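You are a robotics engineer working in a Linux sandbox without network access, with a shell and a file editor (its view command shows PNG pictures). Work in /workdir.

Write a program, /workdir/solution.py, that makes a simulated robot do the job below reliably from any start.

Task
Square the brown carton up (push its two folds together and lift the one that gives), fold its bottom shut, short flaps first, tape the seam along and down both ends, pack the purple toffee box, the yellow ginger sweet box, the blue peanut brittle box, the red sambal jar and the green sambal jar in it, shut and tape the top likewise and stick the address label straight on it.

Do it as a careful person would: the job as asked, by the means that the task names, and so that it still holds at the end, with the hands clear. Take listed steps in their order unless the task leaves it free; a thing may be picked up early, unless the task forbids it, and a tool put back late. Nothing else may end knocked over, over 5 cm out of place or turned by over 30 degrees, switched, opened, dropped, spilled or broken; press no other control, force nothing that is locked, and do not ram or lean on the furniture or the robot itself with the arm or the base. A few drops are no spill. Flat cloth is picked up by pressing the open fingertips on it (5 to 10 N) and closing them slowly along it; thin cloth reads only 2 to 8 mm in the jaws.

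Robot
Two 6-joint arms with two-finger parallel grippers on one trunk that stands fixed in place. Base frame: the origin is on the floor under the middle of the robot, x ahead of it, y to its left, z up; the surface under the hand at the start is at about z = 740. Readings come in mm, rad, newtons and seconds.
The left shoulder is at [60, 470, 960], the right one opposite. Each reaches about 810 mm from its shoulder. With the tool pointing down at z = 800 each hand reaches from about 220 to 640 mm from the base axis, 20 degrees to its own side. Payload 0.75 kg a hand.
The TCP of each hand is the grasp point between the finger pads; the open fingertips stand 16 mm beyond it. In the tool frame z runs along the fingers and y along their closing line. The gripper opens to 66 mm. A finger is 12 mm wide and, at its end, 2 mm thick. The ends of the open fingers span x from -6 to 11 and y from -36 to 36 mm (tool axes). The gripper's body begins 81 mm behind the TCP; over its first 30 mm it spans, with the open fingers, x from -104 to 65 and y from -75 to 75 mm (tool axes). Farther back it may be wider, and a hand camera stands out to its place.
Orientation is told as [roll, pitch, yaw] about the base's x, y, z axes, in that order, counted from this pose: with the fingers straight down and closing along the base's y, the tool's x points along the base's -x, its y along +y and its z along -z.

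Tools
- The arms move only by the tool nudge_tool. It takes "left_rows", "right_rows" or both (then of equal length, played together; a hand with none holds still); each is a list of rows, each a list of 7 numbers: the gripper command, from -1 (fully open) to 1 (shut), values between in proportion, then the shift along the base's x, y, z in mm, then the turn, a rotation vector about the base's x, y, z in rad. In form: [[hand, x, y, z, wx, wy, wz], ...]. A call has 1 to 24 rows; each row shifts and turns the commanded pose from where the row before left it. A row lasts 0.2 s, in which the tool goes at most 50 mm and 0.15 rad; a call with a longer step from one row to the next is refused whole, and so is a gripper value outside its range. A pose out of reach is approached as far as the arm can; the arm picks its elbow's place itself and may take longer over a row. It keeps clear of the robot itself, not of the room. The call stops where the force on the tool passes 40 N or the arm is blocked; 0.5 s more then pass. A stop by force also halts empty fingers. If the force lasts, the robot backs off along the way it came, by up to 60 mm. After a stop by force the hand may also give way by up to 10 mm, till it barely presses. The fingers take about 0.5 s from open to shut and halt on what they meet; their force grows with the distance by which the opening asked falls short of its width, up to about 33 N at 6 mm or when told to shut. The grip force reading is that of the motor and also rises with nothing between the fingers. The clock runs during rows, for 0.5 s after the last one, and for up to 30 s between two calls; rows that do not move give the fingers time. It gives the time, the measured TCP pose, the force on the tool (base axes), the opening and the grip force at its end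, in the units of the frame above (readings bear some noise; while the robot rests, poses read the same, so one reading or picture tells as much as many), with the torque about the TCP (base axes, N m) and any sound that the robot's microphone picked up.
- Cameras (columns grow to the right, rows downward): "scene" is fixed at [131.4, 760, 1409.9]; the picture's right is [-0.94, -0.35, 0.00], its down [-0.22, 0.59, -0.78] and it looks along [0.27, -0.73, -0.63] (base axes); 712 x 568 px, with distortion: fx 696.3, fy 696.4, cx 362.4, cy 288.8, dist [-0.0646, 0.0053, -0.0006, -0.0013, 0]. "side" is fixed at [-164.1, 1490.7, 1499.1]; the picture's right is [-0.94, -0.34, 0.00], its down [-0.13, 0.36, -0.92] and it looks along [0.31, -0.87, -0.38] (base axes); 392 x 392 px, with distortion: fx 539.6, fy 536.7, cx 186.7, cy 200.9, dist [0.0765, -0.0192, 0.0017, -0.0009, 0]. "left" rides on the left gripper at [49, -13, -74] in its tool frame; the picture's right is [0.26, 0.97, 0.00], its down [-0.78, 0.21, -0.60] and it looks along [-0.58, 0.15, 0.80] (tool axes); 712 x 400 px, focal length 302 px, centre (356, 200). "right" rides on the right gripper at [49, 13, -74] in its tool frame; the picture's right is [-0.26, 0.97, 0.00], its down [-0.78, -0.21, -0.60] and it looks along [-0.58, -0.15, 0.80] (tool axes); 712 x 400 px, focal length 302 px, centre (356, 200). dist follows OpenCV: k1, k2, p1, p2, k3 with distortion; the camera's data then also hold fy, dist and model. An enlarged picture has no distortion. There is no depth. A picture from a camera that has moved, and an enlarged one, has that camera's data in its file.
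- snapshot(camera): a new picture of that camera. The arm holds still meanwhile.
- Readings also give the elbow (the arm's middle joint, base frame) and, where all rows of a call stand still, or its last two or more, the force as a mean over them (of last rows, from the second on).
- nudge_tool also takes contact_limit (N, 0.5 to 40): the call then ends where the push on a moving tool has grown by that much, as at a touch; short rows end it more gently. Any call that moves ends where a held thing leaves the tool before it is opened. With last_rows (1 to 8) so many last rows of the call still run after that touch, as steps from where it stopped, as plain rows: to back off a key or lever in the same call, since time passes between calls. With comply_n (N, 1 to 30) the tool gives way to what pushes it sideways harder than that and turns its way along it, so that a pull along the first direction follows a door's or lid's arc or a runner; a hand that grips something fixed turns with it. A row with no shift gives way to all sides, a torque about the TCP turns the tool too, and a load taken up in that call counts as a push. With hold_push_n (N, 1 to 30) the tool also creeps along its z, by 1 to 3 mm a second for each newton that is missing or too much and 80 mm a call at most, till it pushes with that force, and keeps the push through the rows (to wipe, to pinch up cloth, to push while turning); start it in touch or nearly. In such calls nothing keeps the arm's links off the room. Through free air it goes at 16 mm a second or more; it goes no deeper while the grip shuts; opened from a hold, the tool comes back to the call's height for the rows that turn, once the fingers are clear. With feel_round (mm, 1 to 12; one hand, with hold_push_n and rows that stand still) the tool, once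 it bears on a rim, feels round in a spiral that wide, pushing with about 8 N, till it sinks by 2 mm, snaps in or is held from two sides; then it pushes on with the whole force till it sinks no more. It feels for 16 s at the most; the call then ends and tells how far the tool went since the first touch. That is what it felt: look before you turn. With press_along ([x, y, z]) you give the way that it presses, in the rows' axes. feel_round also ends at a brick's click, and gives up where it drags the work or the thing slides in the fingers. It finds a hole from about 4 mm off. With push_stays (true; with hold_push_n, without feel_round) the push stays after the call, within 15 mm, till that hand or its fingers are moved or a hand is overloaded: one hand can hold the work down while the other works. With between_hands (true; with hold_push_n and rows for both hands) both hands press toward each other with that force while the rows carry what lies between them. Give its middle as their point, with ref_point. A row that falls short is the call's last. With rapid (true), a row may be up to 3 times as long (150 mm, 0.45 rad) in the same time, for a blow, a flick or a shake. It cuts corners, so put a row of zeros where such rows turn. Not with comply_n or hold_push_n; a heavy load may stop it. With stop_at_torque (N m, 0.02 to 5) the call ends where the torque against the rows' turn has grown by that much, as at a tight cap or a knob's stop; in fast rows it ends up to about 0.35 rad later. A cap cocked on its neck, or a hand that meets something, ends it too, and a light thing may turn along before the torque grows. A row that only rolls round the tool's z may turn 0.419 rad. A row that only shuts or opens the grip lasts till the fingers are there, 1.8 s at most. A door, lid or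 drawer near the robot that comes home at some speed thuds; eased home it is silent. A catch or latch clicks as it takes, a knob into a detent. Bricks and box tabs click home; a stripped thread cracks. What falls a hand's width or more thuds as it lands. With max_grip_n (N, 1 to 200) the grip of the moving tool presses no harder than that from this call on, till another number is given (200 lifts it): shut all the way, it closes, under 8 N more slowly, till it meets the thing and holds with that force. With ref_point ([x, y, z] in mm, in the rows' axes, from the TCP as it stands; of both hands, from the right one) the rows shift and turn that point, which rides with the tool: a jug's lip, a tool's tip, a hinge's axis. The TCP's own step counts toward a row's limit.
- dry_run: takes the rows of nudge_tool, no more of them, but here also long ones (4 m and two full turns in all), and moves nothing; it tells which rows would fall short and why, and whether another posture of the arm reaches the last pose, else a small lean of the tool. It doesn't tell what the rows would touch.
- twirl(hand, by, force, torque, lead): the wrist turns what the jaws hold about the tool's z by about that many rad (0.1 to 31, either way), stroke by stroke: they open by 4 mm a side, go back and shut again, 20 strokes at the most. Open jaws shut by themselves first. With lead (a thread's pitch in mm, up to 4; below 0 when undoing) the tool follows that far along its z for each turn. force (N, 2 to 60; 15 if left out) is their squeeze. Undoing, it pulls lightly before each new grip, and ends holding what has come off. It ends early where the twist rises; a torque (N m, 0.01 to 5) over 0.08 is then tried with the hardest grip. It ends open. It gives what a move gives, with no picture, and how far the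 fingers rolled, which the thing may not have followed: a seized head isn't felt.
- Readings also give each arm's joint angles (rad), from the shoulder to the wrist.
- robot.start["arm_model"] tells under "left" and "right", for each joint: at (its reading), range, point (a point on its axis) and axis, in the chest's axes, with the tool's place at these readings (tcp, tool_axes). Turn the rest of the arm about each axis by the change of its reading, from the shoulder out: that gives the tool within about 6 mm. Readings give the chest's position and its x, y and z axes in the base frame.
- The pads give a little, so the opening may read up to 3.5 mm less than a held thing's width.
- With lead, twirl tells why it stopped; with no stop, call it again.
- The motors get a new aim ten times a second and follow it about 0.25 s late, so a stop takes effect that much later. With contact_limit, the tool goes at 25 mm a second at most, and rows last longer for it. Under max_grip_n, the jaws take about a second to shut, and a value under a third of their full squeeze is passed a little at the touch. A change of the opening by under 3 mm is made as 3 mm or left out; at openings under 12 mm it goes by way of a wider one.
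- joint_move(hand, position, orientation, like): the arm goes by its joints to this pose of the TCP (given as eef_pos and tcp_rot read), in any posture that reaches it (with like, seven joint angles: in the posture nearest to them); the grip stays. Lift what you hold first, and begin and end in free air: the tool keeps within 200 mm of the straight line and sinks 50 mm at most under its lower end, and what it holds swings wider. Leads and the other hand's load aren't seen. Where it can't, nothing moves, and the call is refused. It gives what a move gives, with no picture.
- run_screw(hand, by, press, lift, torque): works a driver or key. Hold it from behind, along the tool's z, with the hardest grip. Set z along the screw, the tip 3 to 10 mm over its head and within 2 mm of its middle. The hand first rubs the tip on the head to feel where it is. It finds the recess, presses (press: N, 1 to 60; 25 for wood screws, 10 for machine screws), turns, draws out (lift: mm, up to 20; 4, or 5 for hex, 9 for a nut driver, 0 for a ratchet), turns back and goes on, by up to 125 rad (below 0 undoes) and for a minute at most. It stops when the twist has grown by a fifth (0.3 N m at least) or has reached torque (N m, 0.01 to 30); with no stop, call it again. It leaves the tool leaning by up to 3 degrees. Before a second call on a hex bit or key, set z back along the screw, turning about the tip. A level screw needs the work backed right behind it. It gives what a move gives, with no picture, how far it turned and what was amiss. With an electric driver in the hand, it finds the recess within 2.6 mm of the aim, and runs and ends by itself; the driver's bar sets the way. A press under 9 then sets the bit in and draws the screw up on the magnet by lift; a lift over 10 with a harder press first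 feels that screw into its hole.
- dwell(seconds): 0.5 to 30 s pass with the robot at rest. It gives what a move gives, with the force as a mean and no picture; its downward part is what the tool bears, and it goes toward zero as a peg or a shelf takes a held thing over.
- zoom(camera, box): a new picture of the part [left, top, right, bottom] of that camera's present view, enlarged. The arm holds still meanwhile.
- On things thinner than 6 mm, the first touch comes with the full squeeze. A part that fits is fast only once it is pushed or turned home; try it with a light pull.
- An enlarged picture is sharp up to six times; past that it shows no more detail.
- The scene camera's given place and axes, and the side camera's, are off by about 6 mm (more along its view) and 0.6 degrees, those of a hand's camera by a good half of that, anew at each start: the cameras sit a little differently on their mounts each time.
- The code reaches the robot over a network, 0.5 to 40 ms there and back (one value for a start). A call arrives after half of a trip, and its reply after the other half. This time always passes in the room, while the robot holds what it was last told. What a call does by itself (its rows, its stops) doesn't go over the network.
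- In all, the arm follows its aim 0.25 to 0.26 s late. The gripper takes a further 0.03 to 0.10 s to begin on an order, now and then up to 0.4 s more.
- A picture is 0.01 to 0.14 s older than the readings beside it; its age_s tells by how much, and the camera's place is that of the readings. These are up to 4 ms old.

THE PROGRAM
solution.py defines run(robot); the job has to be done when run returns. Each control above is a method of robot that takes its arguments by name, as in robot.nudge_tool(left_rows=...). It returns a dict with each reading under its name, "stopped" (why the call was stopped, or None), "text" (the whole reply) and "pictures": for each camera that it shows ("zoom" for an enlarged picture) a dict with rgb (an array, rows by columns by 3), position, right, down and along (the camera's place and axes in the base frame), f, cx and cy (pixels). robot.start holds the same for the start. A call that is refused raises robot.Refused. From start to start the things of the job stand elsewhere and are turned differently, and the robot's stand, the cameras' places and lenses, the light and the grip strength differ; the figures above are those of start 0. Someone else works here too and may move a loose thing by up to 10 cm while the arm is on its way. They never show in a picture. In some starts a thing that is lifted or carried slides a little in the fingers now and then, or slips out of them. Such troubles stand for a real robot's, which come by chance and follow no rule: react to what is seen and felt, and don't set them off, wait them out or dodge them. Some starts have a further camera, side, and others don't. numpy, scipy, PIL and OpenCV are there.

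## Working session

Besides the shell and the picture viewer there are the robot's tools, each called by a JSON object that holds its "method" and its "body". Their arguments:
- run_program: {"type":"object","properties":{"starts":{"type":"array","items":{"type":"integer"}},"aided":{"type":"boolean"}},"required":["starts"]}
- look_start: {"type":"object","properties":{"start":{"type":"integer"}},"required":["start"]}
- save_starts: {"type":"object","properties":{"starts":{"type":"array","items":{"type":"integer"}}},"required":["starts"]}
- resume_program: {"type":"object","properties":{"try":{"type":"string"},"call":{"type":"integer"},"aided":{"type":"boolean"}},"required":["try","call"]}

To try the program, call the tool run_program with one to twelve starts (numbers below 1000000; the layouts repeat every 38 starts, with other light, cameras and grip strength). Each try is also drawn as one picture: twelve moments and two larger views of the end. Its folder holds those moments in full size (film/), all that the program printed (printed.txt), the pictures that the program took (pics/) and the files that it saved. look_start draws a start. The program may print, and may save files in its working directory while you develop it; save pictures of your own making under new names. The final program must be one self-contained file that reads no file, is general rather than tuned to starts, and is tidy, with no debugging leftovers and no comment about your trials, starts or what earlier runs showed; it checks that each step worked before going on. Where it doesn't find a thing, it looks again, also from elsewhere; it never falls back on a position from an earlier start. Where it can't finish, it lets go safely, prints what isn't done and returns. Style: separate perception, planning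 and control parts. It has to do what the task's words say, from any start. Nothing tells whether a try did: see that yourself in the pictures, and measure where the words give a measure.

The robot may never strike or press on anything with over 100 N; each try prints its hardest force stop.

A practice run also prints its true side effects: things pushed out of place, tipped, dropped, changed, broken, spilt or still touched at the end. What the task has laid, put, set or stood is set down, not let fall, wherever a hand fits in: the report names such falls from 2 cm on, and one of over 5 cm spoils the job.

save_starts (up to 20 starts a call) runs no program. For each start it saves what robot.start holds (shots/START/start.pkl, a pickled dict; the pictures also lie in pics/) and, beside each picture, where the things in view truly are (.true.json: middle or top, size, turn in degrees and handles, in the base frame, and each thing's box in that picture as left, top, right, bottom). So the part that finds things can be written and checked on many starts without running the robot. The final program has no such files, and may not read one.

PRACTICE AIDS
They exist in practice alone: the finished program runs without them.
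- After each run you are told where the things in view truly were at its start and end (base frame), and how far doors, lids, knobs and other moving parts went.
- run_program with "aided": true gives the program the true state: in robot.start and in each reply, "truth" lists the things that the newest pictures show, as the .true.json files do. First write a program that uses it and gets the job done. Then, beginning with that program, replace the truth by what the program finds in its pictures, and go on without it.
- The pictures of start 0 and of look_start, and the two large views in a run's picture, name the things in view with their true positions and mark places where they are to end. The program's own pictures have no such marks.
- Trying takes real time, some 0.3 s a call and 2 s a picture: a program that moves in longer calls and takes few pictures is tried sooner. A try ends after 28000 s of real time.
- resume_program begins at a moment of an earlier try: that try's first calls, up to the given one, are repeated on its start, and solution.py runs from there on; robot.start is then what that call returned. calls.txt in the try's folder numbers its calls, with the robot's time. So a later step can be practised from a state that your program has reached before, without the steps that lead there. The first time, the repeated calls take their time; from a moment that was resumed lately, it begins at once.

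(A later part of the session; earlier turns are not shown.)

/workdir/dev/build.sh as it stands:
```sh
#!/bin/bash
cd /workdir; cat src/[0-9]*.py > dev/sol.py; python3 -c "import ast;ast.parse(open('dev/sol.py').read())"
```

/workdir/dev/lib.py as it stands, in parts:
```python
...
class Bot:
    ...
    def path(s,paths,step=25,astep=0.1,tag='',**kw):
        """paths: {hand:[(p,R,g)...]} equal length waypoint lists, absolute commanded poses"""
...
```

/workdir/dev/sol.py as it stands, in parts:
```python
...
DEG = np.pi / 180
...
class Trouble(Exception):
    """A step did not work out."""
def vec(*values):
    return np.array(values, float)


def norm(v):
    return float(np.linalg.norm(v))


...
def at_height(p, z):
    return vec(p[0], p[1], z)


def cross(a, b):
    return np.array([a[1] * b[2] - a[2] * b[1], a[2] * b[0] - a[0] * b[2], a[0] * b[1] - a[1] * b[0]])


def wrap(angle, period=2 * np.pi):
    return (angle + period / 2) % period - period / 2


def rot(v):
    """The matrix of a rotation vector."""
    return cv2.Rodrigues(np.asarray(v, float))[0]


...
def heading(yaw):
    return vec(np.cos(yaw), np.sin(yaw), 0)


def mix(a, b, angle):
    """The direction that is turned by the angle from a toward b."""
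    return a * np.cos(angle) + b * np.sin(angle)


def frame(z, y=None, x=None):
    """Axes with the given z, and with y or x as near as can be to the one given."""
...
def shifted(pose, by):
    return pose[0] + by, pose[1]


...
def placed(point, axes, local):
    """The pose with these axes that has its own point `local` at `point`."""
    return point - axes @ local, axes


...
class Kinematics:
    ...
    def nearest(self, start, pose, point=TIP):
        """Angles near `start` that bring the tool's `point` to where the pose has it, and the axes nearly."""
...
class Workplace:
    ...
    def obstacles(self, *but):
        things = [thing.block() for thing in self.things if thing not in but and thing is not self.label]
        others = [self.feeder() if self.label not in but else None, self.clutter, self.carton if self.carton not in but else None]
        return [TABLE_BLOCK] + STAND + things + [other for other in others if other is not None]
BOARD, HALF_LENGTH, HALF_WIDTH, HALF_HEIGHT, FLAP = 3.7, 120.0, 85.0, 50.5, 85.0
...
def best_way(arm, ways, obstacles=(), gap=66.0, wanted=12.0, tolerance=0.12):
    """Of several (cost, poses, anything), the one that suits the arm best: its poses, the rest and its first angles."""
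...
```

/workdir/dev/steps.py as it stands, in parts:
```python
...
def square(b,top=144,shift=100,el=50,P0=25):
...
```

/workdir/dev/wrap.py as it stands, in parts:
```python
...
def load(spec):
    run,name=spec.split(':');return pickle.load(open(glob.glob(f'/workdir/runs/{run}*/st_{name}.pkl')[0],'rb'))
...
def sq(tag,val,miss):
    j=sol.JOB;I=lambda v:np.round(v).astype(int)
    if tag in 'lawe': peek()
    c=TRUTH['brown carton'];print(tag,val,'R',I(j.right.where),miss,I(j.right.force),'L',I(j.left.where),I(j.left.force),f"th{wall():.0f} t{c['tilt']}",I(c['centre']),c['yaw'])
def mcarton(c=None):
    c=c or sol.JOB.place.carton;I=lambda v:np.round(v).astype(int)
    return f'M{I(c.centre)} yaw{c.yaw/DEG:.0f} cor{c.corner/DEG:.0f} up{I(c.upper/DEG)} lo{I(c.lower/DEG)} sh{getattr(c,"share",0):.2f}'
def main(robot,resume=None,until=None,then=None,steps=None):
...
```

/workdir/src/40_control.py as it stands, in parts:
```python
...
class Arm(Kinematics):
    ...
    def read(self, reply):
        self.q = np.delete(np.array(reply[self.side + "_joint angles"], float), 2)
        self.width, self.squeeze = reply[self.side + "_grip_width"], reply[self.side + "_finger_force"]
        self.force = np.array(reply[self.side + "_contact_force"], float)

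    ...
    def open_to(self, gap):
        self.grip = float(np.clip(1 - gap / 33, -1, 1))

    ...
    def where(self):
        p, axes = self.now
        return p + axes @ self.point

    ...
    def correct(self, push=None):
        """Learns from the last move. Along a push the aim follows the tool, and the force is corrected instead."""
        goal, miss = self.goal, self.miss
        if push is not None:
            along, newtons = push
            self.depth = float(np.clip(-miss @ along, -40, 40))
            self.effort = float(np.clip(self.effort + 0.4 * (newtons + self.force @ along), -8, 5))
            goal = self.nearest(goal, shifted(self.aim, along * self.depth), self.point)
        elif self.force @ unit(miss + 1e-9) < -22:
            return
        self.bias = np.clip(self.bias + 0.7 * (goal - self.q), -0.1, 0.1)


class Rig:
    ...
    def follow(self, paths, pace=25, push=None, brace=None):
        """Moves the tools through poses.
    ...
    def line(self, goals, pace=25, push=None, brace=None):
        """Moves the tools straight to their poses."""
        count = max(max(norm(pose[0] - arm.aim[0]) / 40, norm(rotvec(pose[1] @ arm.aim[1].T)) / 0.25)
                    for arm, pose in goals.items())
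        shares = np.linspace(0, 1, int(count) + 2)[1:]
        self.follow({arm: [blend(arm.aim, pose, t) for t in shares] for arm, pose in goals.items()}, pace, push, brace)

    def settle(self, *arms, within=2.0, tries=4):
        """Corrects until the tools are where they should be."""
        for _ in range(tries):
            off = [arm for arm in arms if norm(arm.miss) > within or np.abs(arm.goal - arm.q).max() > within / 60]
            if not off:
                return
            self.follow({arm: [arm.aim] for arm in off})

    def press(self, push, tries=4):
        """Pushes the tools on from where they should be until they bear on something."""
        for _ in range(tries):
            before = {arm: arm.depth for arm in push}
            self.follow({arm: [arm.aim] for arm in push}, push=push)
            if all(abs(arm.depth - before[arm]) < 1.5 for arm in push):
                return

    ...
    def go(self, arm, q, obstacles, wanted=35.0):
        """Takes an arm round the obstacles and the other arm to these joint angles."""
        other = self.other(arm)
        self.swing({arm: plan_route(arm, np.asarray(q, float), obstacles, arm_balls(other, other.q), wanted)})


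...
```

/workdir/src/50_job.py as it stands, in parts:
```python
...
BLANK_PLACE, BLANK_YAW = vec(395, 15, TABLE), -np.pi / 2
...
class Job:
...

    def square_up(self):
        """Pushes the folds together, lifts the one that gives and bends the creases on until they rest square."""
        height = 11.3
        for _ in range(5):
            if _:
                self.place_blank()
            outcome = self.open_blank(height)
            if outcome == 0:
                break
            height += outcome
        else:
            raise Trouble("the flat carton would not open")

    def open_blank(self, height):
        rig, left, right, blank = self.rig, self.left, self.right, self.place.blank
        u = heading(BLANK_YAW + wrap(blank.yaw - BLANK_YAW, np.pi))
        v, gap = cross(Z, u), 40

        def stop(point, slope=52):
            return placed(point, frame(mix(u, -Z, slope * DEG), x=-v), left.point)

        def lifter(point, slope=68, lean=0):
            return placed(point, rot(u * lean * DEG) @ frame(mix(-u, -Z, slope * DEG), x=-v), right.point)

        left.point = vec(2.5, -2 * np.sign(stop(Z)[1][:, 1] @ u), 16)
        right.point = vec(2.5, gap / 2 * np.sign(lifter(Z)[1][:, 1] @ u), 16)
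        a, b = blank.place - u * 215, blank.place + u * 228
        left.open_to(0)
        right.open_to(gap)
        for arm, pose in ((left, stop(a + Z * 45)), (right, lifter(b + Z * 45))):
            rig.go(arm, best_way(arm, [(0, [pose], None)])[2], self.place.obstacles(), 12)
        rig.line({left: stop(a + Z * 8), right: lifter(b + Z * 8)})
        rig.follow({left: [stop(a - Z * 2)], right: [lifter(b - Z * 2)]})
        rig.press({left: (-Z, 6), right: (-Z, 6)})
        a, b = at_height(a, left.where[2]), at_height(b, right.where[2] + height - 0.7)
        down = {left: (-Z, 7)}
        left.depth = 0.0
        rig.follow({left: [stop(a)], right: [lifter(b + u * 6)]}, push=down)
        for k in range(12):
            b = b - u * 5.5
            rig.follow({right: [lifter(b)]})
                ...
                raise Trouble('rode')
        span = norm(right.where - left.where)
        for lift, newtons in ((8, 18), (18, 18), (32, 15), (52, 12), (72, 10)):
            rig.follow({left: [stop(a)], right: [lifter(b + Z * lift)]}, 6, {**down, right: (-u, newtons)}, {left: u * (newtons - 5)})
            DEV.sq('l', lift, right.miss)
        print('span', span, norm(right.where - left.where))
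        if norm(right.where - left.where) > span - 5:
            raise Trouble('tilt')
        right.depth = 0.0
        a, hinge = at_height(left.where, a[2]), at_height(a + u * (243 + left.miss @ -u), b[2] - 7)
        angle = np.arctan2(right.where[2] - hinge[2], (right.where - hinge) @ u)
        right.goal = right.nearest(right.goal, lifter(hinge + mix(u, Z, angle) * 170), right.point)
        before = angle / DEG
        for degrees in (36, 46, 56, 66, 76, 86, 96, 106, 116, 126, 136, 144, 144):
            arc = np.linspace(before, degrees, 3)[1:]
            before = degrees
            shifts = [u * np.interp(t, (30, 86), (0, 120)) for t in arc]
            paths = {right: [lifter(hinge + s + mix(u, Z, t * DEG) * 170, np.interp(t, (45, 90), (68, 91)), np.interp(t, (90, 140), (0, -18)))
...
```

```bash
cd /workdir; cat src/20_perception.py src/22_models.py src/24_carton.py
```

```text
# ======================================================================================================
# Perception
# ======================================================================================================

COLOURS = ("dark", "other", "cloth", "card", "white", "purple", "yellow", "blue", "red", "green", "orange")
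DARK, OTHER, CLOTH, CARD, WHITE, PURPLE, YELLOW, BLUE, RED, GREEN, ORANGE = range(len(COLOURS))


def hues(rgb):
    """Hue in degrees, strength and value up to 255."""
    hue, strength, value = cv2.split(cv2.cvtColor(cv2.GaussianBlur(rgb.astype(np.float32), (0, 0), 0.7), cv2.COLOR_RGB2HSV))
    return hue, strength * 255, value


def white_balance(views):
    """The gains for red, green and blue that give brown card its usual colour."""
    card = []
    for view in views:
        hue, strength, value = hues(view.rgb)
        card.append(view.rgb[(hue > 22) & (hue < 52) & (strength > 70) & (strength < 165) & (value > 80) & (value < 245)])
    card = np.vstack(card).astype(float) + 0.5
    if len(card) < 3000:
        return np.ones(3)
    return np.clip(vec(1.26, 1, 0.635) / np.median(card / card[:, 1:2], axis=0), 0.85, 1.18)


def sort_colours(rgb):
    """The colour class of each pixel. DARK is the robot or deep shade, CLOTH the table's top."""
    hue, strength, value = hues(rgb)
    bluish = (hue > 180) & (hue < 240) & (strength > 30)
    lit = bluish & (value > 110)
    usual_hue, usual = (np.median(hue[lit]), np.median(strength[lit])) if lit.sum() > 20000 else (206, 100)
    classes = [(DARK, (value < 42) | (value < 120) & (strength * value < 22 * 255)),
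               (BLUE, bluish & (hue > usual_hue + 3) & (strength > usual + 15)
                & (5 * (hue - usual_hue) + strength - usual > 75)),
               (CLOTH, bluish),
               (WHITE, (strength < 42) & (value > 140)),
               (PURPLE, (hue >= 250) & (hue < 320) & (strength > 45)),
               (GREEN, (hue > 85) & (hue < 160) & (strength > 65)),
               (YELLOW, (hue > 42) & (hue < 68) & (strength > 80)),
               (RED, ((hue > 345) | (hue < 9)) & (strength > 120)),
               (ORANGE, (hue > 22) & (hue <= 42) & (strength > 172)),
               (CARD, (hue > 23) & (hue <= 42) & (strength > 72))]
    return np.select([where for _, where in classes], [name for name, _ in classes], OTHER).astype(np.uint8)


class View:
    """A picture without distortion, and the place of its camera."""

    def __init__(self, picture, source, arm=None, gains=1.0):
        self.source, self.q = source, None if arm is None else arm.q.copy()
        self.rgb = np.ascontiguousarray(picture["rgb"], np.uint8)
        self.focal = vec(picture["f"], picture.get("fy") or picture["f"])
        self.centre = vec(picture["cx"], picture["cy"]) - 0.5
        if picture.get("dist") is not None:
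            lens = np.array([[self.focal[0], 0, self.centre[0]], [0, self.focal[1], self.centre[1]], [0, 0, 1]])
            self.rgb = cv2.undistort(self.rgb, lens, np.asarray(picture["dist"], float))
        axes = np.column_stack([picture["right"], picture["down"], picture["along"]])
        self.told = np.asarray(picture["position"], float), Rotation.from_matrix(axes).as_matrix()
        self.place, self.axes = self.told
        self.colours = sort_colours(self.rgb * gains)

    def corrected(self, errors, arm=None):
        """The camera's pose, given its errors: shift and turn on its mount, then the zeros of the arm's joints."""
        place, axes = self.told
        if arm is not None:
            read, true = arm.read_pose(self.q), arm.read_pose(self.q + errors[6:])
            change = true[1] @ read[1].T
            place, axes = true[0] + change @ (place - read[0]), change @ axes
        return place + axes @ errors[:3], axes @ rot(errors[3:6])

    def project(self, points):
        """Pixels and depths of points."""
        local = (points - self.place) @ self.axes
        return self.centre + self.focal * local[..., :2] / np.maximum(local[..., 2:], 1.0), local[..., 2]

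    def colours_at(self, points):
        """The colour class that is seen toward each point; DARK outside the picture."""
        pixels, depth = self.project(points)
        size = np.array(self.colours.shape[::-1])
        inside = (depth > 30) & ((pixels >= 0) & (pixels <= size - 1)).all(axis=-1)
        pixels = np.clip(np.round(pixels), 0, size - 1).astype(int)
        return np.where(inside, self.colours[pixels[..., 1], pixels[..., 0]], DARK)

    def outline(self, parts):
        """The part of the picture around convex solids (an array of their corners), and their mask in it."""
        local = (parts - self.place) @ self.axes
        if local[..., 2].min() < 15:
            local = [cut_at_depth(part, 15) for part in local if part[:, 2].max() > 15]
        pixels = [self.centre + self.focal * part[:, :2] / part[:, 2:] for part in local]
        every = np.vstack(pixels + [np.full((0, 2), 0.0)])
        low = np.maximum(every.min(axis=0, initial=1e4), 0).astype(int)
        high = np.minimum(every.max(axis=0, initial=-1) + 2, self.colours.shape[::-1]).astype(int)
        mask = np.zeros(np.maximum(high - low, 0)[::-1], np.uint8)
        if mask.size:
            for part in pixels:
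                cv2.fillConvexPoly(mask, cv2.convexHull(((part - low) * 8).astype(np.int32)), 1, cv2.LINE_8, 3)
        return np.s_[low[1]:low[1] + mask.shape[0], low[0]:low[0] + mask.shape[1]], mask

    def sights(self, pixels):
        """Unit directions, in the camera's own axes, of pixels."""
        rays = np.c_[(pixels - self.centre) / self.focal, np.ones(len(pixels))]
        return rays / np.linalg.norm(rays, axis=1)[:, None]


def cut_at_depth(corners, depth):
    """Corners of what is left of a convex solid beyond a depth."""
    far, near = corners[corners[:, 2] > depth][:, None], corners[corners[:, 2] <= depth][None]
    cuts = far + (near - far) * (depth - far[..., 2:]) / (near[..., 2:] - far[..., 2:])
    return np.vstack([far[:, 0], cuts.reshape(-1, 3)])


def find_features(view):
    """Pixels and descriptors of spots that can be told again, and whether each has the table's blue."""
    dark = cv2.morphologyEx((view.colours == DARK).astype(np.uint8), cv2.MORPH_OPEN, np.ones((9, 9), np.uint8))
    bright = 1 - cv2.dilate(dark, np.ones((13, 13), np.uint8))
    spots, words = cv2.SIFT_create(1500, contrastThreshold=0.012).detectAndCompute(
        cv2.cvtColor(view.rgb, cv2.COLOR_RGB2GRAY), bright)
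    if len(spots) < 2:
        return np.zeros((2, 2)), np.zeros((2, 128), np.float32), np.zeros(2, bool)
    pixels = np.array([s.pt for s in spots]) - 0.25
    blue = cv2.erode((view.colours == CLOTH).astype(np.uint8), np.ones((11, 11), np.uint8))
    return pixels, np.sqrt(words / words.sum(axis=1, keepdims=True)), blue[tuple(pixels[:, ::-1].astype(int).T)] > 0


class Calibration:
    """The zeros of the joints and the errors of the camera mounts, from spots that several pictures share."""

    SPREAD = {"left": np.r_[[3] * 3, [0.4 * DEG] * 3, [2 * DEG] * 6], "right": np.r_[[3] * 3, [0.4 * DEG] * 3, [2 * DEG] * 6],
              "scene": np.r_[[7] * 3, [0.6 * DEG] * 3]}

    def __init__(self, views, arms):
        self.views, self.arms = views, arms
        self._match()
        x = np.zeros(sum(map(len, self.SPREAD.values())))
        for scale in (20, 10, 5, 2.5, 1.5, 1):
            use = np.abs(self._misfit(x, slice(None))).max(axis=1) < 4 * scale
            for _ in range(3):
                misfit = self._misfit(x, use)
                slopes = np.column_stack([(self._misfit(x + d, use) - misfit).ravel() / 1e-3 for d in 1e-3 * np.eye(len(x))])
                weight = np.repeat(1 / (scale ** 2 + (misfit ** 2).sum(axis=1)), 2)
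                x -= np.linalg.solve(slopes.T @ (slopes * weight[:, None]) + np.eye(len(x)),
                                     slopes.T @ (weight * misfit.ravel()) + x)
        self.errors = self._split(x)
        self.agree = np.abs(self._misfit(x, slice(None))).max(axis=1) < 1.5
        self.points = self._triangulate(x)

    def _match(self):
        features = [find_features(view) for view in self.views]
        pairs, sights, on_table = [], [], []
        for i, j in itertools.combinations(range(len(self.views)), 2):
            if self.views[i].source == self.views[j].source == "scene":
                continue
            likeness = features[i][1] @ features[j][1].T
            rows, partner = np.arange(len(likeness)), likeness.argmax(axis=1)
            mutual, best = likeness.argmax(axis=0)[partner] == rows, likeness[rows, partner]
            likeness[rows, partner] = 0
            good = mutual & (1 - best < 0.64 * (1 - likeness.max(axis=1)))
            pairs += [(i, j)] * int(good.sum())
            sights.append(np.stack([self.views[i].sights(features[i][0][good]),
                                    self.views[j].sights(features[j][0][partner[good]])], axis=1))
            on_table.append(features[i][2][good] & features[j][2][partner[good]])
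        self.pairs, self.sights, self.on_table = np.array(pairs), np.vstack(sights), np.concatenate(on_table)

    def _split(self, x):
        parts = np.split(x, np.cumsum([len(s) for s in self.SPREAD.values()])[:-1])
        return {name: part * spread for (name, spread), part in zip(self.SPREAD.items(), parts)}

    def _rays(self, x, use):
        errors = self._split(x)
        poses = [view.corrected(errors[view.source], self.arms.get(view.source)) for view in self.views]
        places, axes = (np.array(part)[self.pairs[use]] for part in zip(*poses))
        return places, np.einsum("nkij,nkj->nki", axes, self.sights[use])

    def _misfit(self, x, use):
        """In about pixels: how far two rays pass each other, or how far apart they meet the table."""
        places, rays = self._rays(x, use)
        normals = np.cross((places[:, 1] - places[:, 0])[:, None], rays)
        passing = 300 * (normals[:, 0] * rays[:, 1]).sum(axis=1) / np.sqrt((normals ** 2).sum(axis=(1, 2)) + 1e-9)
        down = np.maximum(-rays[..., 2], 0.1)
        length = (places[..., 2] - TABLE) / down
        met = (places + rays * length[..., None])[..., :2]
        apart = 300 * (met[:, 1] - met[:, 0]) / np.linalg.norm(length / np.sqrt(down), axis=1)[:, None]
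        return np.where(self.on_table[use, None], apart, np.c_[passing, 0 * passing])

    def _triangulate(self, x):
        places, rays = self._rays(x, self.agree & ~self.on_table)
        across = np.cross(rays[:, 0], rays[:, 1])
        sine = np.linalg.norm(across, axis=1)
        length = (np.cross(places[:, 1] - places[:, 0], rays[:, 1]) * across).sum(axis=1) / (sine ** 2 + 1e-9)
        return (places[:, 0] + rays[:, 0] * length[:, None])[(sine > 0.15) & (length > 120)]


def liking(**weights):
    """How much each colour class speaks for a thing. What isn't named speaks against it, but for DARK."""
    return np.array([{"dark": 0, **weights}.get(name, -1) for name in COLOURS], np.float32)


class Evidence:
    """Pictures, weighed for one kind of thing."""

    def __init__(self, views, weights):
        self.views, self.weights = views, weights
        self.maps = [weights[view.colours] for view in views]

    def score(self, parts):
        total = 0.0
        for view, weights in zip(self.views, self.maps):
            window, mask = view.outline(parts)
            if mask.size:
                total += cv2.mean(weights[window], mask)[0] * cv2.countNonZero(mask)
        return total

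    def support(self, parts):
        """How many pixels within the outlines speak for the thing, and their share of those that tell anything."""
        seen = np.concatenate([weights[window][mask > 0] for weights, (window, mask)
                               in zip(self.maps, (view.outline(parts) for view in self.views))] + [[]])
        pro, contra = seen[seen > 0].sum(), -seen[seen < 0].sum()
        return pro, pro / (pro + contra + 1)


def best_values(score, start, steps, stiffness=0.0, rounds=2):
    """The values near `start` that score best; `stiffness` holds them near it."""
    start, steps = np.asarray(start, float), np.asarray(steps, float)
    x = np.zeros(len(start))
    for size in 0.5 ** np.arange(rounds):
        simplex = x + size * np.vstack([np.zeros(len(x)), np.eye(len(x))])
        x = minimize(lambda v: np.sum(stiffness * v ** 2) - score(start + v * steps), x, method="Nelder-Mead",
                     options=dict(initial_simplex=simplex, xatol=0.04, fatol=np.inf, maxfev=60 * len(x),
                                  adaptive=len(x) > 4)).x
    return start + x * steps


def slab(centre, size):
    return np.tile(box_corners(size) + centre, (3, 1))


def drum(centre, diameter, height):
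    ring = np.array([heading(a) for a in np.arange(12) * np.pi / 6]) * diameter * 0.512
    return np.vstack([ring - Z * height / 2, ring + Z * height / 2]) + centre


class Thing:
    """A rigid thing on the table. Each of its layers is a list of convex solids with the colours to be seen there."""

    def __init__(self, name, size, layers, period=np.pi, middle=0.0):
        self.name, self.size, self.period, self.middle = name, vec(*size), period, middle
        self.layers = [(np.array(solids), weights) for solids, weights in layers]
        self.place, self.yaw, self.level = None, 0.0, TABLE

    @property
    def round(self):
        return self.period == 0

    def block(self):
        return Block(self.place + Z * self.size[2] / 2, self.size, self.yaw)

    def _parts(self, solids, values):
        return solids @ rot_z(0.0 if self.round else values[2]).T + at_height(values, self.level)

    def _guesses(self, views, region):
        (x0, y0), (x1, y1) = region
        grid = np.stack(np.meshgrid(np.arange(x0, x1, 5.0), np.arange(y0, y1, 5.0), [self.level + self.size[2] - 2]), -1)[:, :, 0]
        votes = np.array([self.layers[0][1][view.colours_at(grid)] for view in views])
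        votes = np.where(votes > 0, 3 * votes ** 2, votes).sum(axis=0) / ((votes != 0).sum(axis=0) + 1)
        votes = cv2.GaussianBlur(np.maximum(votes, 0).astype(np.float32), (0, 0), self.size[:2].min() / 12)
        for _ in range(5):
            peak = grid[np.unravel_index(votes.argmax(), votes.shape)]
            votes[np.linalg.norm(grid - peak, axis=2) < self.size[:2].min() * 0.45] = 0
            yaws = [0.0] if self.round else np.arange(0, self.period, 15 * DEG)
            yield [vec(*(peak - heading(yaw) * self.middle)[:2], yaw) for yaw in yaws]

    def locate(self, views, region=None):
        """Looks for the thing within a region (least and greatest x and y) or near its place; tells whether it is there."""
        region = region or (self.place[:2] - 135, self.place[:2] + 135)
        layers = [(Evidence(views, weights), solids) for solids, weights in self.layers]

        def score(values):
            return sum(evidence.score(self._parts(solids, values)) for evidence, solids in layers)

        count = 2 if self.round else 3
        guesses = sorted((max(group, key=score) for group in self._guesses(views, region)), key=score)[-3:]
        best = max((best_values(score, guess[:count], (10, 10, 0.15)[:count]) for guess in guesses), key=score)
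        pixels, share = self.found = layers[0][0].support(self._parts(layers[0][1], best))
        if pixels < 150 or share < 0.55:
            return False
        self.place, self.yaw = at_height(best, self.level), 0.0 if self.round else wrap(best[2], self.period)
        return True


def make_goods():
    others = dict(purple=-0.5, yellow=-0.5, blue=-0.5, red=-0.3, green=-0.3)
    goods = []
    for name, size in (("purple toffee box", (105, 48, 32)), ("yellow ginger sweet box", (85, 50, 30)),
                       ("blue peanut brittle box", (95, 45, 35))):
        colour = name.split()[0]
        body = [slab(Z * size[2] / 2, size)], liking(**{**others, colour: 1}, white=0, other=0, card=-0.5, cloth=-0.6,
                                                      orange=0.7 if colour == "yellow" else -1)
        print_on_top = [slab(Z * size[2], vec(*size) * (0.9, 0.58, 0))], liking(white=0.5, other=0.2, card=0)
        goods.append(Thing(name, size, [body, print_on_top]))
    for colour in ("red", "green"):
        lid = [drum(Z * 52, 51, 16)], liking(**{**others, colour: 1}, white=-0.5, other=-0.5)
        goods.append(Thing(colour + " sambal jar", (51, 51, 60), [lid], period=0))
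    return goods


def make_gun():
    body = [slab((-88, -17, 29), (132, 25, 24)), drum(vec(35, 9, 29), 109, 48)], liking(red=1, orange=1, card=0.5, other=0)
    red = [slab((-88, -17, 29), (132, 25, 24)), drum(vec(35, 9, 54), 74, 1)], liking(red=1, other=0)
    return Thing("tape gun", (307, 125, 58), [body, red], 2 * np.pi, 35.0)


def make_label():
    sheet = [slab(Z * 75, (76, 114, 0))], liking(white=1, other=0, red=0, dark=-0.1)
    inner, outer = ([slab(Z * 75, (76 + rim, 114 + rim, 0))] for rim in (6, 50))
    white = 1.0 * (np.arange(len(COLOURS)) == WHITE)
    return Thing("address label", (76, 114, 75), [sheet, (inner, white), (outer, -white)])


def make_blank():
    """The carton as it lies flat; its x runs from the left fold to the right one."""
    return Thing("flat carton", (410, 271, 12), [([slab(Z * 6, (412, 270, 9))], liking(card=1, orange=0.3, red=0))])


def find_table(views):
    """The least and greatest x and y of the table's top."""
    xs, ys = np.arange(60, 1000, 5.0), np.arange(-1000, 1000, 5.0)
    grid = np.stack(np.meshgrid(xs, ys, [TABLE], indexing="ij"), -1)[:, :, 0]
    seen = np.array([view.colours_at(grid) for view in views])
    top = cv2.morphologyEx(((seen == CLOTH).sum(axis=0) > 0.5 * (seen != DARK).sum(axis=0)).astype(np.uint8),
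                           cv2.MORPH_OPEN, np.ones((3, 3), np.uint8))
    rows, columns = np.nonzero(top.sum(axis=1) > 20)[0], np.nonzero(top.sum(axis=0) > 20)[0]
    if not len(rows) or not len(columns):
        raise Trouble("the table was not seen")
    return vec(xs[rows[0]], ys[columns[0]]), vec(xs[rows[-1]], ys[columns[-1]])




class Workplace:
    """What is known of the table and the things on it."""

    def __init__(self):
        self.goods, self.gun, self.label, self.blank = make_goods(), make_gun(), make_label(), make_blank()
        self.low = self.high = self.clutter = self.carton = None

    @property
    def things(self):
        return self.goods + [self.gun, self.label] + [self.blank] * (self.carton is None)

    def find(self, views, things):
        """Looks all over the table; returns the things that were not found."""
        return [thing for thing in things if not thing.locate(views, (self.low, self.high))]

    def note_clutter(self, points):
        """Keeps those points above the table that belong to no known thing."""
        points = points[(points[:, 2] > TABLE + 15) & (points[:, :2] > self.low).all(axis=1) & (points[:, :2] < self.high).all(axis=1)]
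        points = points[np.min([thing.block().distance(points) for thing in self.things], axis=0) > 25]
        if len(points) > 4:
            points = points[cKDTree(points).query(points, 4)[0][:, 3] < 45]
            self.clutter = Cloud(np.vstack([points, points * (1, 1, 0.5) + Z * TABLE / 2])) if len(points) else None

    def feeder(self):
        """The label with the feeder that holds it out toward the robot."""
        return Block(self.label.place + self.behind_label() * 14 + Z * 38, (120, 142, 76), self.label.yaw)

    def behind_label(self):
        along = heading(self.label.yaw + np.pi / 2)
        return along * np.sign(along[0])

    def obstacles(self, *but):
        things = [thing.block() for thing in self.things if thing not in but and thing is not self.label]
        others = [self.feeder() if self.label not in but else None, self.clutter, self.carton if self.carton not in but else None]
        return [TABLE_BLOCK] + STAND + things + [other for other in others if other is not None]
BOARD, HALF_LENGTH, HALF_WIDTH, HALF_HEIGHT, FLAP = 3.7, 120.0, 85.0, 50.5, 85.0
SHORT, LONG = (0, 1), (2, 3)
CARD_LIKING = liking(card=1, orange=0.3, red=0, yellow=0, purple=0, green=0, blue=-0.3, other=-0.3)


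class Carton:
    """The carton as twelve boards. Its x runs along the seam and its z toward the flaps that count as upper.

    Sides 0 and 1 are the short ones at -x and +x, sides 2 and 3 the long ones at -y and +y. `corner` is the
    angle from x to the short walls. A flap's angle is 0 when it is in line with its wall and 90 degrees when shut.
    """

    def __init__(self, centre, axes, corner):
        self.centre, self.axes, self.corner = centre, axes, corner
        self.upper, self.lower = np.zeros(4), np.zeros(4)

    @property
    def yaw(self):
        return np.arctan2(self.axes[1, 0], self.axes[0, 0])

    @property
    def pose(self):
        return self.centre, self.axes

    def at(self, along, across, up):
        return self.centre + self.axes @ vec(along, across, up)

    def side(self, k):
        """The middle of a wall's inner face, its outward normal and the direction along it."""
        sign, long, short = 2 * (k % 2) - 1, self.axes[:, 0], self.axes @ heading(self.corner)
        if k in SHORT:
            return self.centre + long * sign * HALF_LENGTH, cross(short, self.axes[:, 2]) * sign, short
        return self.centre + short * sign * HALF_WIDTH, self.axes[:, 1] * sign, long

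    def flap(self, k, angle, end=1):
        """The middle of a flap's hinge, the direction to its free edge and the normal of its outer face."""
        middle, outward, _ = self.side(k)
        up = self.axes[:, 2] * end
        return middle + up * (HALF_HEIGHT - 3.5 * (k in SHORT)), mix(up, -outward, angle), mix(outward, up, angle)

    def boards(self):
        """The middles of the boards, their axes (as rows) and their sizes."""
        boards = []
        for k in range(4):
            middle, outward, along = self.side(k)
            span = 2 * (HALF_WIDTH if k in SHORT else HALF_LENGTH)
            boards.append((middle + outward * BOARD / 2, (along, self.axes[:, 2], outward), (span, 2 * HALF_HEIGHT, BOARD)))
            for end, angles in ((1, self.upper), (-1, self.lower)):
                hinge, onward, normal = self.flap(k, angles[k], end)
                boards.append((hinge + onward * FLAP / 2 + normal * BOARD / 2, (along, onward, normal),
                               (span - 12 * (k in SHORT), FLAP, BOARD)))
        return (np.array(part) for part in zip(*boards))

    def parts(self):
        middles, axes, sizes = self.boards()
        return middles[:, None] + (box_corners(1.0)[None] * sizes[:, None]) @ axes

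    def distance(self, points):
        middles, axes, sizes = self.boards()
        beyond = np.abs(np.einsum("bij,bnj->bni", axes, points[None] - middles[:, None])) - sizes[:, None] / 2
        return (np.linalg.norm(np.maximum(beyond, 0), axis=2) + np.minimum(beyond.max(axis=2), 0)).min(axis=0)

    def changed(self, shift=(0, 0, 0), turn=0.0, corner=0.0, upper=0.0, lower=0.0):
        other = Carton(self.centre + shift, rot_z(turn) @ self.axes, self.corner + corner)
        if abs(self.axes[2, 1]) > 0.9:
            other.centre = at_height(other.centre, TABLE + BOARD + HALF_WIDTH * np.sin(other.corner))
        other.upper, other.lower = self.upper + upper, self.lower + lower
        return other

    def fitted(self, views, corner=False, flaps=(), reach=12.0):
        """The carton moved on the table, and bent where that is asked for, until its outline suits the views."""
        evidence, flaps = Evidence(views, CARD_LIKING), list(flaps)

        def variant(values):
            upper, values = np.zeros(4), np.r_[values, np.zeros(5)]
            upper[flaps] = values[3 + corner:][:len(flaps)]
            return self.changed(flat(values), values[2], values[3] * corner, upper)

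        values = best_values(lambda v: evidence.score(variant(v).parts()), np.zeros(3), (reach, reach, reach / 120))
        steps = np.r_[4, 4, 0.03, [0.08] * corner, [0.15] * len(flaps)]
        if len(steps) > 3:
            values = best_values(lambda v: evidence.score(variant(v).parts()), np.r_[values, 0 * steps[3:]], steps, 5.0, 3)
        best = variant(values)
        pixels, best.share = evidence.support(best.parts())
        if pixels < 3000 or best.share < 0.85:
            raise Trouble("the carton was not seen where it should be")
        return best
```

```bash
cd /workdir; cat src/30_planning.py; cat solution.py; ls runs | tail -30; cat runs/065_start33/log.txt | cut -c1-200
```

```text
# ======================================================================================================
# Planning
# ======================================================================================================

class Block:
    """An upright box that the arms keep clear of."""

    def __init__(self, centre, size, yaw=0.0):
        self.centre, self.half, self.axes = np.asarray(centre, float), np.asarray(size, float) / 2, rot_z(yaw)

    def distance(self, points):
        beyond = np.abs((points - self.centre) @ self.axes) - self.half
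        return np.linalg.norm(np.maximum(beyond, 0), axis=1) + np.minimum(beyond.max(axis=1), 0)


class Cloud:
    """Points seen on something that the arms keep clear of."""

    def __init__(self, points):
        self.tree = cKDTree(points)

    def distance(self, points):
        return self.tree.query(points)[0] - 15


TABLE_BLOCK = Block((600, 0, TABLE - 200), (1000, 3000, 400))
STAND = [Block((0, 0, 700), (260, 1200, 280)), Block((-160, 0, 1100), (200, 240, 700))]


def hand_balls(gap):
    """Balls (x, y, z, radius in the tool frame) that cover a hand whose fingers are `gap` apart."""
    finger = [(2.5, 2, 11, 6), (2.5, 5, -2, 10), (2.5, 9, -20, 13), (2.5, 14, -40, 17), (2.5, 19, -64, 21)]
    body = [(0, 56, -96, 22), (0, -56, -96, 22), (0, 22, -98, 25), (0, -22, -98, 25), (30, 0, -100, 22),
            (55, 9, -85, 17), (55, -9, -85, 17), (-50, 0, -118, 26), (-86, 0, -117, 28), (0, 0, -140, 42),
            (0, 0, -190, 46)]
    return np.array([(x, s * (y + gap / 2), z, r) for x, y, z, r in finger for s in (1, -1)] + body, float)


def hand_clearance(pose, gap, obstacles):
    balls = hand_balls(gap)
    points = pose[0] + balls[:, :3] @ pose[1].T
    return min(float((o.distance(points) - balls[:, 3]).min()) for o in obstacles)


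def arm_balls(arm, q):
    """Centres and radii of balls that cover an arm and its load."""
    p, tool, elbow, wrist, _ = arm.chain(q + arm.zero)
    hand = np.vstack([hand_balls(arm.width), arm.load])
    links = [wrist + (elbow - wrist) * t for t in (0.2, 0.4, 0.6, 0.8, 1)] + [(elbow + arm.shoulder) / 2]
    return np.vstack([p + hand[:, :3] @ tool.T, links]), np.r_[hand[:, 3], 42, 42, 44, 46, 55, 50]


def arm_clearance(arm, q, obstacles, other=None):
    """How far the arm stays from the obstacles, and from the balls of the other arm."""
    points, radii = arm_balls(arm, q)
    least = min(float((o.distance(points) - radii).min()) for o in obstacles)
    if other is not None:
        apart = np.linalg.norm(points[:, None] - other[0][None], axis=2) - radii[:, None] - other[1][None]
        least = min(least, float(apart.min()) - 10)
    return least


def joint_distance(a, b):
    return float(np.abs((a - b) * (1, 1, 0.8, 0.4, 0.5, 0.25)).max())


def plan_route(arm, goal, obstacles, other, wanted=35.0):
    """Joint waypoints that take the arm to `goal` through free air."""
    rng = np.random.default_rng(0)
    ends = [arm_clearance(arm, q, obstacles, other) for q in (arm.q, goal)]

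    def free(a, b):
        for t in np.linspace(0, 1, int(joint_distance(a, b) / 0.05) + 2):
            q = a + (b - a) * t
            allowed = min(wanted, *(c - 4 + 60 * joint_distance(q, e) for c, e in zip(ends, (arm.q, goal))))
            if arm_clearance(arm, q, obstacles, other) < allowed:
                return False
        return True

    def raised(q, by):
        return arm.nearest(q, shifted(arm.pose(q), by))

    if free(arm.q, goal):
        return [goal]
    for height in (60, 130, 200, 280):
        first, last = raised(arm.q, Z * height), raised(goal, Z * height)
        for way in ([first, goal], [last, goal], [first, last, goal]):
            if all(free(a, b) for a, b in zip([arm.q] + way, way)):
                return way
    for attempt in range(150):
        first, last = (raised(q, rng.normal(0, 50, 3) + Z * 90) for q in (arm.q, goal))
        middle = np.clip((first + last) / 2 + rng.normal(0, 0.2 + attempt / 250, 6), JOINT_LOW, JOINT_HIGH)
        way = [first, middle, last, goal]
        if all(free(a, b) for a, b in zip([arm.q] + way, way)):
            return way
    raise Trouble("no free way for an arm")


def posture_for(arm, poses, tolerance=0.12):
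    """Joint angles at the first of the poses from which the arm can pass through them all, and their cost."""
    best = (None, np.inf)
    reach = poses[0][0] - poses[0][1][:, 2] * WRIST - arm.shoulder
    within = shifted(poses[0], -unit(reach) * max(0.0, norm(reach) - 590))
    for seed in arm.solutions(within):
        q, first, cost = np.clip(seed, JOINT_LOW, JOINT_HIGH), None, 0.3 * (seed[4] < 0)
        worst = 0.0
        for pose in poses:
            q = arm.nearest(q, pose)
            first = q if first is None else first
            got = arm.pose(q)
            miss = max(norm(rotvec(got[1] @ pose[1].T)), norm(got[0] + got[1] @ TIP - pose[0] - pose[1] @ TIP) / 30)
            worst = max(worst, np.inf if miss > tolerance else 5 * miss + max(0, 0.25 - joint_margin(q))
                        + 2 * max(0, 0.3 - abs(q[4])))
        if cost + worst < best[1]:
            best = (first, cost + worst)
    return best


def best_way(arm, ways, obstacles=(), gap=66.0, wanted=12.0, tolerance=0.12):
    """Of several (cost, poses, anything), the one that suits the arm best: its poses, the rest and its first angles."""
    rated = []
    for cost, poses, extra in ways:
        clear = min(hand_clearance(pose, gap, obstacles) for pose in poses) if obstacles else wanted
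        if clear > -6:
            rated.append((cost + max(0.0, wanted - clear) / 8, poses, extra))
    best = (np.inf, None)
    for cost, poses, extra in sorted(rated, key=lambda way: way[0]):
        if cost >= best[0]:
            break
        q, strain = posture_for(arm, poses, tolerance)
        if q is not None:
            total = cost + strain + 0.1 * joint_distance(q, arm.q) + 0.2 * max(0.0, abs(q[3]) - 1.2)
            if total < best[0] and arm_clearance(arm, q, STAND) > 5:
                best = (total, (poses, extra, q))
    if best[1] is None:
        raise Trouble("no way for the hand to get there")
    return best[1]


def leaning(yaw, lean):
    """Tool axes with x toward the yaw, and the fingers leaning from straight down toward it."""
    return frame(mix(-Z, heading(yaw), lean), x=heading(yaw))


def grasp_ways(thing, leans):
    """Ways down onto a piece of goods, as (cost, [above, at], lean)."""
    grip = thing.place + Z * (44 if thing.round else 24)
    for yaw in np.arange(0, 2 * np.pi, np.pi / 8) if thing.round else (thing.yaw, thing.yaw + np.pi):
        for lean, cost in leans:
            at = grip, leaning(yaw, lean)
            yield cost, [(at_height(grip, thing.level + 108), at[1]), at], lean


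def in_the_way(thing, zones):
    outline = np.array([(x, y, 0) for x in (-0.5, 0, 0.5) for y in (-0.5, 0, 0.5)]) * thing.size * (0.85 if thing.round else 1)
    return min(zone.distance(thing.place + outline @ rot_z(thing.yaw).T).min() for zone in zones)


def parking_places(thing, place, shoulder, zones):
    """Free places (cost, point, yaw) for a piece of goods outside the zones, the best first."""
    others = [other.block() for other in place.goods if other is not thing] + [place.clutter] * (place.clutter is not None)
    places = []
    for x, y in itertools.product(np.arange(place.low[0], 640, 15), np.arange(250, place.high[1], 15)):
        point = vec(x, y, TABLE)
        radius = norm(flat(point - shoulder))
        for yaw in (0, np.pi / 2) if 230 < radius < 560 else ():
            body, jaws = (point + Z * 20 + np.array([(a, b, 0) for a in (-1, 0, 1) for b in (-1, 0, 1)]) * half @ rot_z(yaw).T
                          for half in (thing.size / 2, vec(15, 52, 0)))
            room = min((body[:, :2] - place.low).min() - 12, (place.high - body[:, :2]).min() - 12,
                       *(zone.distance(body).min() for zone in zones),
                       *(other.distance(np.vstack([body, jaws])).min() - 8 for other in others))
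            if room > 0:
                crowding = sum(max(0, 32 - other.distance(body).min()) for other in others)
                places.append((max(0, 12 - room) / 12 + crowding / 12 + max(0, radius - 480) / 100
                               + norm(point - thing.place) / 600 - min(room, 40) / 400, point, yaw))
    return sorted(places, key=lambda entry: entry[0])


import sys;sys.path.insert(0,'/workdir/dev')
from wrap import *
def run(robot):
    main(robot,resume='063_start33:place_blank',then=lambda j:print(mcarton()))
055_start3
056_start29
056_start3
057_start0
057_start12
057_start13
057_start26
057_start3
057_start36
057_start5
057_start9
058_start0
058_start13
058_start26
058_start3
058_start36
058_start9
059_start10
059_start13
059_start26
059_start3
060_start3
061_start3
062_start26
062_start33
063_start13
063_start26
063_start33
064_start33
065_start33
h 0 R [ 394 -214  750] [-0.   0.4  1.6] [ 0  0 -2] L [391 225 740] [-10  10  15] th2 t0 [389  96 742] -89.0
h 1 R [ 394 -208  753] [-0.   0.1 -0.7] [-1  0 -1] L [391 225 740] [-8 10 15] th2 t0 [389  96 742] -89.0
h 2 R [ 395 -203  755] [-1.6  0.2 -2.5] [-1 -1  0] L [391 225 740] [-9 10 15] th2 t0 [389  96 742] -89.0
h 3 R [ 394 -197  754] [ 0.2 -0.  -1.8] [-2 -1  1] L [391 225 740] [-8 10 14] th2 t0 [389  96 742] -89.0
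h 4 R [ 395 -192  753] [-1.8  1.  -0.7] [-2 -1  2] L [391 225 740] [-9  9 15] th2 t1 [389  98 743] -89.0
h 5 R [ 394 -186  752] [0.  0.3 0.1] [-2 -2  1] L [391 225 741] [-8 10 14] th2 t1 [389  98 743] -89.0
h 6 R [ 393 -180  751] [ 0.4 -0.4  1. ] [-2 -1  1] L [391 225 741] [-9 10 15] th2 t1 [389  99 744] -89.0
h 7 R [ 395 -175  753] [-1.5  0.3 -1.4] [-2 -2  1] L [391 225 741] [-8 10 15] th2 t0 [389  99 743] -89.0
h 8 R [ 393 -169  753] [ 0.8 -0.8 -1. ] [-2 -2  2] L [391 225 741] [-8 11 14] th2 t1 [389 100 743] -89.0
h 9 R [ 394 -163  752] [-0.3 -0.4 -0.4] [-2 -2  0] L [392 225 740] [-10  11  15] th2 t1 [389 100 744] -89.0
h 10 R [ 393 -158  752] [ 0.7 -0.4 -0.1] [-2 -2  1] L [392 225 740] [-8 10 13] th2 t1 [389 100 744] -89.0
h 11 R [ 394 -154  751] [-0.4  0.8  0.8] [-2 -3  2] L [392 225 740] [-9 10 14] th2 t1 [389 101 745] -89.0
p 6 R [ 385 -135  755] [  8.1 -17.5  -3.4] [0 0 0] L [393 224 740] [-9 11 14] th2 t0 [390 103 742] -90.0
Traceback (most recent call last):
  File "/workdir/dev/wrap.py", line 73, in main
    getattr(job,name)();save(job,name);print(f'== {name} call {p.n} sim {p.t:.0f} real {time.time()-t0:.0f}',tcarton())
    ~~~~~~~~~~~~~~~~~^^
  File "/workdir/dev/sol.py", line 1224, in square_up
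    outcome = self.open_blank(height)
  File "/workdir/dev/sol.py", line 1266, in open_blank
    raise Trouble('rode')
sol.Trouble: rode

== fail 145
T[390, 103, 742] -90/0 w2,2~ B 0 0 0~ 0 T 0 0 0~ 0
```

```bash
cd /workdir; python3 - <<'E'
import re
p='src/40_control.py';s=open(p).read()
s=s.replace("""            goal = self.nearest(goal, shifted(self.aim, along * self.depth), self.point)
""","""            aside = miss + along * self.depth
            goal = self.nearest(goal, shifted(self.aim, along * self.depth - aside / max(1, norm(aside) / 3)), self.point)
""")
open(p,'w').write(s)
p='src/50_job.py';s=open(p).read()
i=s.index("    def square_up(self):");j=s.index("        right.depth = 0.0\n        a, hinge")
s=s[:i]+'''    def square_up(self):
        """Pushes the folds together, lifts the one that gives and bends the creases on until they rest square."""
        self.open_blank(4.0)

    def open_blank(self, bite):
        rig, left, right, blank = self.rig, self.left, self.right, self.place.blank
        u = heading(BLANK_YAW + wrap(blank.yaw - BLANK_YAW, np.pi))
        v, gap = cross(Z, u), 30
        steep = np.arccos(bite / gap) / DEG

        def stop(point, slope=52):
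            return placed(point, frame(mix(u, -Z, slope * DEG), x=-v), left.point)

        def lifter(point, slope=steep, lean=0):
            return placed(point, rot(u * lean * DEG) @ frame(mix(-u, -Z, slope * DEG), x=-v), right.point)

        left.point = vec(2.5, -2 * np.sign(stop(Z)[1][:, 1] @ u), 16)
        right.point = vec(2.5, gap / 2 * np.sign(lifter(Z)[1][:, 1] @ u), 16)
        a, b = blank.place - u * 216, blank.place + u * 218 + Z * 3.5
        left.open_to(0)
        right.open_to(gap)
        for arm, pose in ((left, stop(a + Z * 45)), (right, lifter(b + Z * 45))):
            rig.go(arm, best_way(arm, [(0, [pose], None)])[2], self.place.obstacles(), 12)
        rig.line({left: stop(a + Z * 14), right: lifter(b + Z * 14)})
        rig.settle(left, right, within=2.5, tries=2)
        rig.follow({left: [stop(a - Z)], right: [lifter(b - Z)]})
        rig.press({left: (-Z, 5), right: (-Z, 4)})
        DEV.sq('d', 0, right.miss)
        a = left.where
        b = at_height(a + u * 415, right.where[2])
        down = {left: (-Z, 6)}
        left.depth = right.depth = right.effort = 0.0
        for newtons in (4, 9, 14, 18):
            rig.follow({left: [stop(a)], right: [lifter(b)]}, 5, {**down, right: (-u, newtons)},
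                       {left: u * max(0, newtons - 6), right: -Z * 4})
            DEV.sq('p', newtons, right.miss)
            if right.depth > 22:
                raise Trouble('rode')
        span = norm(right.where - left.where)
        for lift, newtons in ((8, 18), (18, 18), (32, 15), (52, 12), (72, 10)):
            rig.follow({left: [stop(a)], right: [lifter(b + Z * lift, steep - lift / 6)]}, 6, {**down, right: (-u, newtons)}, {left: u * (newtons - 5)})
            DEV.sq('l', lift, right.miss)
        print('span', span, norm(right.where - left.where))
        if norm(right.where - left.where) > span - 5:
            raise Trouble('tilt')
'''+s[j:]
s=s.replace("at_height(a + u * (243 + left.miss @ -u), b[2] - 7)","at_height(left.where + u * 243, a[2] + BOARD)")
open(p,'w').write(s)
E
bash dev/build.sh
cat > solution.py <<'E'
import sys;sys.path.insert(0,'/workdir/dev')
from wrap import *
import os
def run(robot):
    s=os.getcwd().split('_')[-1]
    main(robot,resume=f'063_{s}:place_blank',then=lambda j:print(mcarton()))
E
python3 -c "
import json,glob
for f in sorted(glob.glob('shots/*/pics/*scene.true.json'))[:40]:
    d=json.load(open(f)); d=d if isinstance(d,list) else d.get('things',d)
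    print([t.get('now') for t in d if 'wall' in t['name']],end=' ')
"
```

```text
[2.0, 178.0] [2.0, 178.0] [178.0, 2.0] [2.0, 178.0, 2.0] [178.0, 2.0] [2.0] [2.0, 178.0] [2.0, 178.0] [178.0, 2.0] [2.0, 178.0] [2.0, 178.0] [2.0, 178.0] [2.0, 178.0] [178.0, 2.0] [178.0, 2.0] [178.0, 2.0, 2.0] [2.0, 178.0] [2.0] [178.0, 2.0] [178.0, 2.0] [178.0, 2.0, 2.0] [178.0, 2.0] [178.0, 2.0] [2.0, 178.0, 2.0] [2.0, 178.0] [178.0, 2.0, 2.0] [2.0] [2.0, 178.0] [178.0, 2.0, 2.0] [178.0, 2.0] [178.0, 2.0] [178.0, 2.0, 2.0] [2.0, 178.0] [178.0, 2.0] [2.0, 178.0] [2.0, 178.0, 2.0] [178.0, 2.0] [2.0, 178.0] 
```

{"method": "resume_program", "body": {"try": "063_start33", "call": 125, "aided": true}}

```text
start 33: the program ran to its end; ended at 224 s after 46 calls; force stops 1, the hardest at 40 N; side effects: paket back is still touched; picture: runs/066_start33/film.png
truly, at the start (base frame, mm): brown carton middle [412.0, -54.0, 742.0], turned -108.0 degrees; purple toffee box middle [352.0, 207.0, 756.0], turned 121.0 degrees; brown carton inside top [369.0, -40.0, 828.0], turned -108.0 degrees; yellow ginger sweet box middle [506.0, 371.0, 755.0], turned 27.0 degrees; blue peanut brittle box middle [582.0, 159.0, 757.0], turned -83.0 degrees; red sambal jar middle [488.0, 243.0, 770.0], turned -102.0 degrees; green sambal jar middle [340.0, 359.0, 770.0], turned 7.0 degrees; address label middle [664.0, -318.0, 815.0], turned -76.0 degrees; brown carton front bottom flap middle [322.0, -25.0, 742.0], turned to 0.0 degrees (shut 90.0, open 0.0); brown carton left bottom flap middle [337.0, 7.0, 749.0], turned to 0.0 degrees (shut 90.0, open 0.0); brown carton left wall middle [422.0, -20.0, 749.0], turned to 2.0 degrees (shut 90.0, open 0.0); brown carton back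 bottom flap middle [271.0, -187.0, 752.0], turned to 0.0 degrees (shut 90.0, open 0.0); brown carton back wall middle [360.0, -216.0, 752.0], turned to 178.0 degrees (shut 90.0, open 0.0); brown carton right bottom flap middle [264.0, -222.0, 745.0], turned to -0.0 degrees (shut 90.0, open 0.0); brown carton front top flap middle [501.0, -82.0, 742.0], turned to 0.0 degrees (shut 90.0, open 0.0); brown carton left top flap middle [508.0, -47.0, 749.0], turned to 0.0 degrees (shut 90.0, open 0.0)
truly, at the end (base frame, mm): brown carton middle [416.0, -49.0, 742.0], turned -88.0 degrees; purple toffee box middle [330.0, 508.0, 756.0], turned -178.0 degrees; brown carton inside top [371.0, -51.0, 828.0], turned -88.0 degrees; yellow ginger sweet box middle [506.0, 371.0, 755.0], turned 27.0 degrees; blue peanut brittle box middle [556.0, 494.0, 757.0], turned -90.0 degrees; red sambal jar middle [452.0, 463.0, 770.0], turned -125.0 degrees; green sambal jar middle [345.0, 403.0, 770.0], turned -15.0 degrees; address label middle [664.0, -318.0, 815.0], turned -76.0 degrees; brown carton back wall middle [411.0, 71.0, 866.0], turned to 45.0 degrees (shut 90.0, open 0.0); brown carton right wall middle [418.0, -110.0, 805.0], turned to 135.0 degrees (shut 90.0, open 0.0); brown carton back top flap middle [505.0, 74.0, 866.0], turned to 0.0 degrees (shut 90.0, open 0.0); brown carton right top flap middle [508.0, -107.0, 805.0], turned to 0.0 degrees (shut 90.0, open 0.0); brown carton back bottom flap middle [317.0, 67.0, 866.0], turned to 0.0 degrees (shut 90.0, open 0.0); brown carton right bottom flap middle [328.0, -114.0, 805.0], turned to 0.0 degrees (shut 90.0, open 0.0); brown carton left wall middle [409.0, 132.0, 802.0], turned to 135.0 degrees (shut 90.0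, open 0.0); brown carton front top flap middle [510.0, -46.0, 742.0], turned to 0.0 degrees (shut 90.0, open 0.0)
truly, parts that move: brown carton front bottom flap turns from 90 (shut) to 0 (open) degrees: 0 at the start, 0 to 0 on the way, 0 at the end; brown carton left bottom flap turns from 90 (shut) to 0 (open) degrees: 0 at the start, 0 to 0 on the way, -0 at the end; brown carton left wall turns from 90 (shut) to 0 (open) degrees: 2 at the start, 2 to 135 on the way, 135 at the end; brown carton back bottom flap turns from 90 (shut) to 0 (open) degrees: 0 at the start, 0 to 0 on the way, 0 at the end; brown carton back wall turns from 90 (shut) to 0 (open) degrees: 178 at the start, 45 to 178 on the way, 45 at the end; brown carton right bottom flap turns from 90 (shut) to 0 (open) degrees: -0 at the start, -0 to -0 on the way, 0 at the end; brown carton front top flap turns from 90 (shut) to 0 (open) degrees: 0 at the start, 0 to 0 on the way, 0 at the end; brown carton left top flap turns from 90 (shut) to 0 (open) degrees: 0 at the start, 0 to 0 on the way, -0 at the end
```

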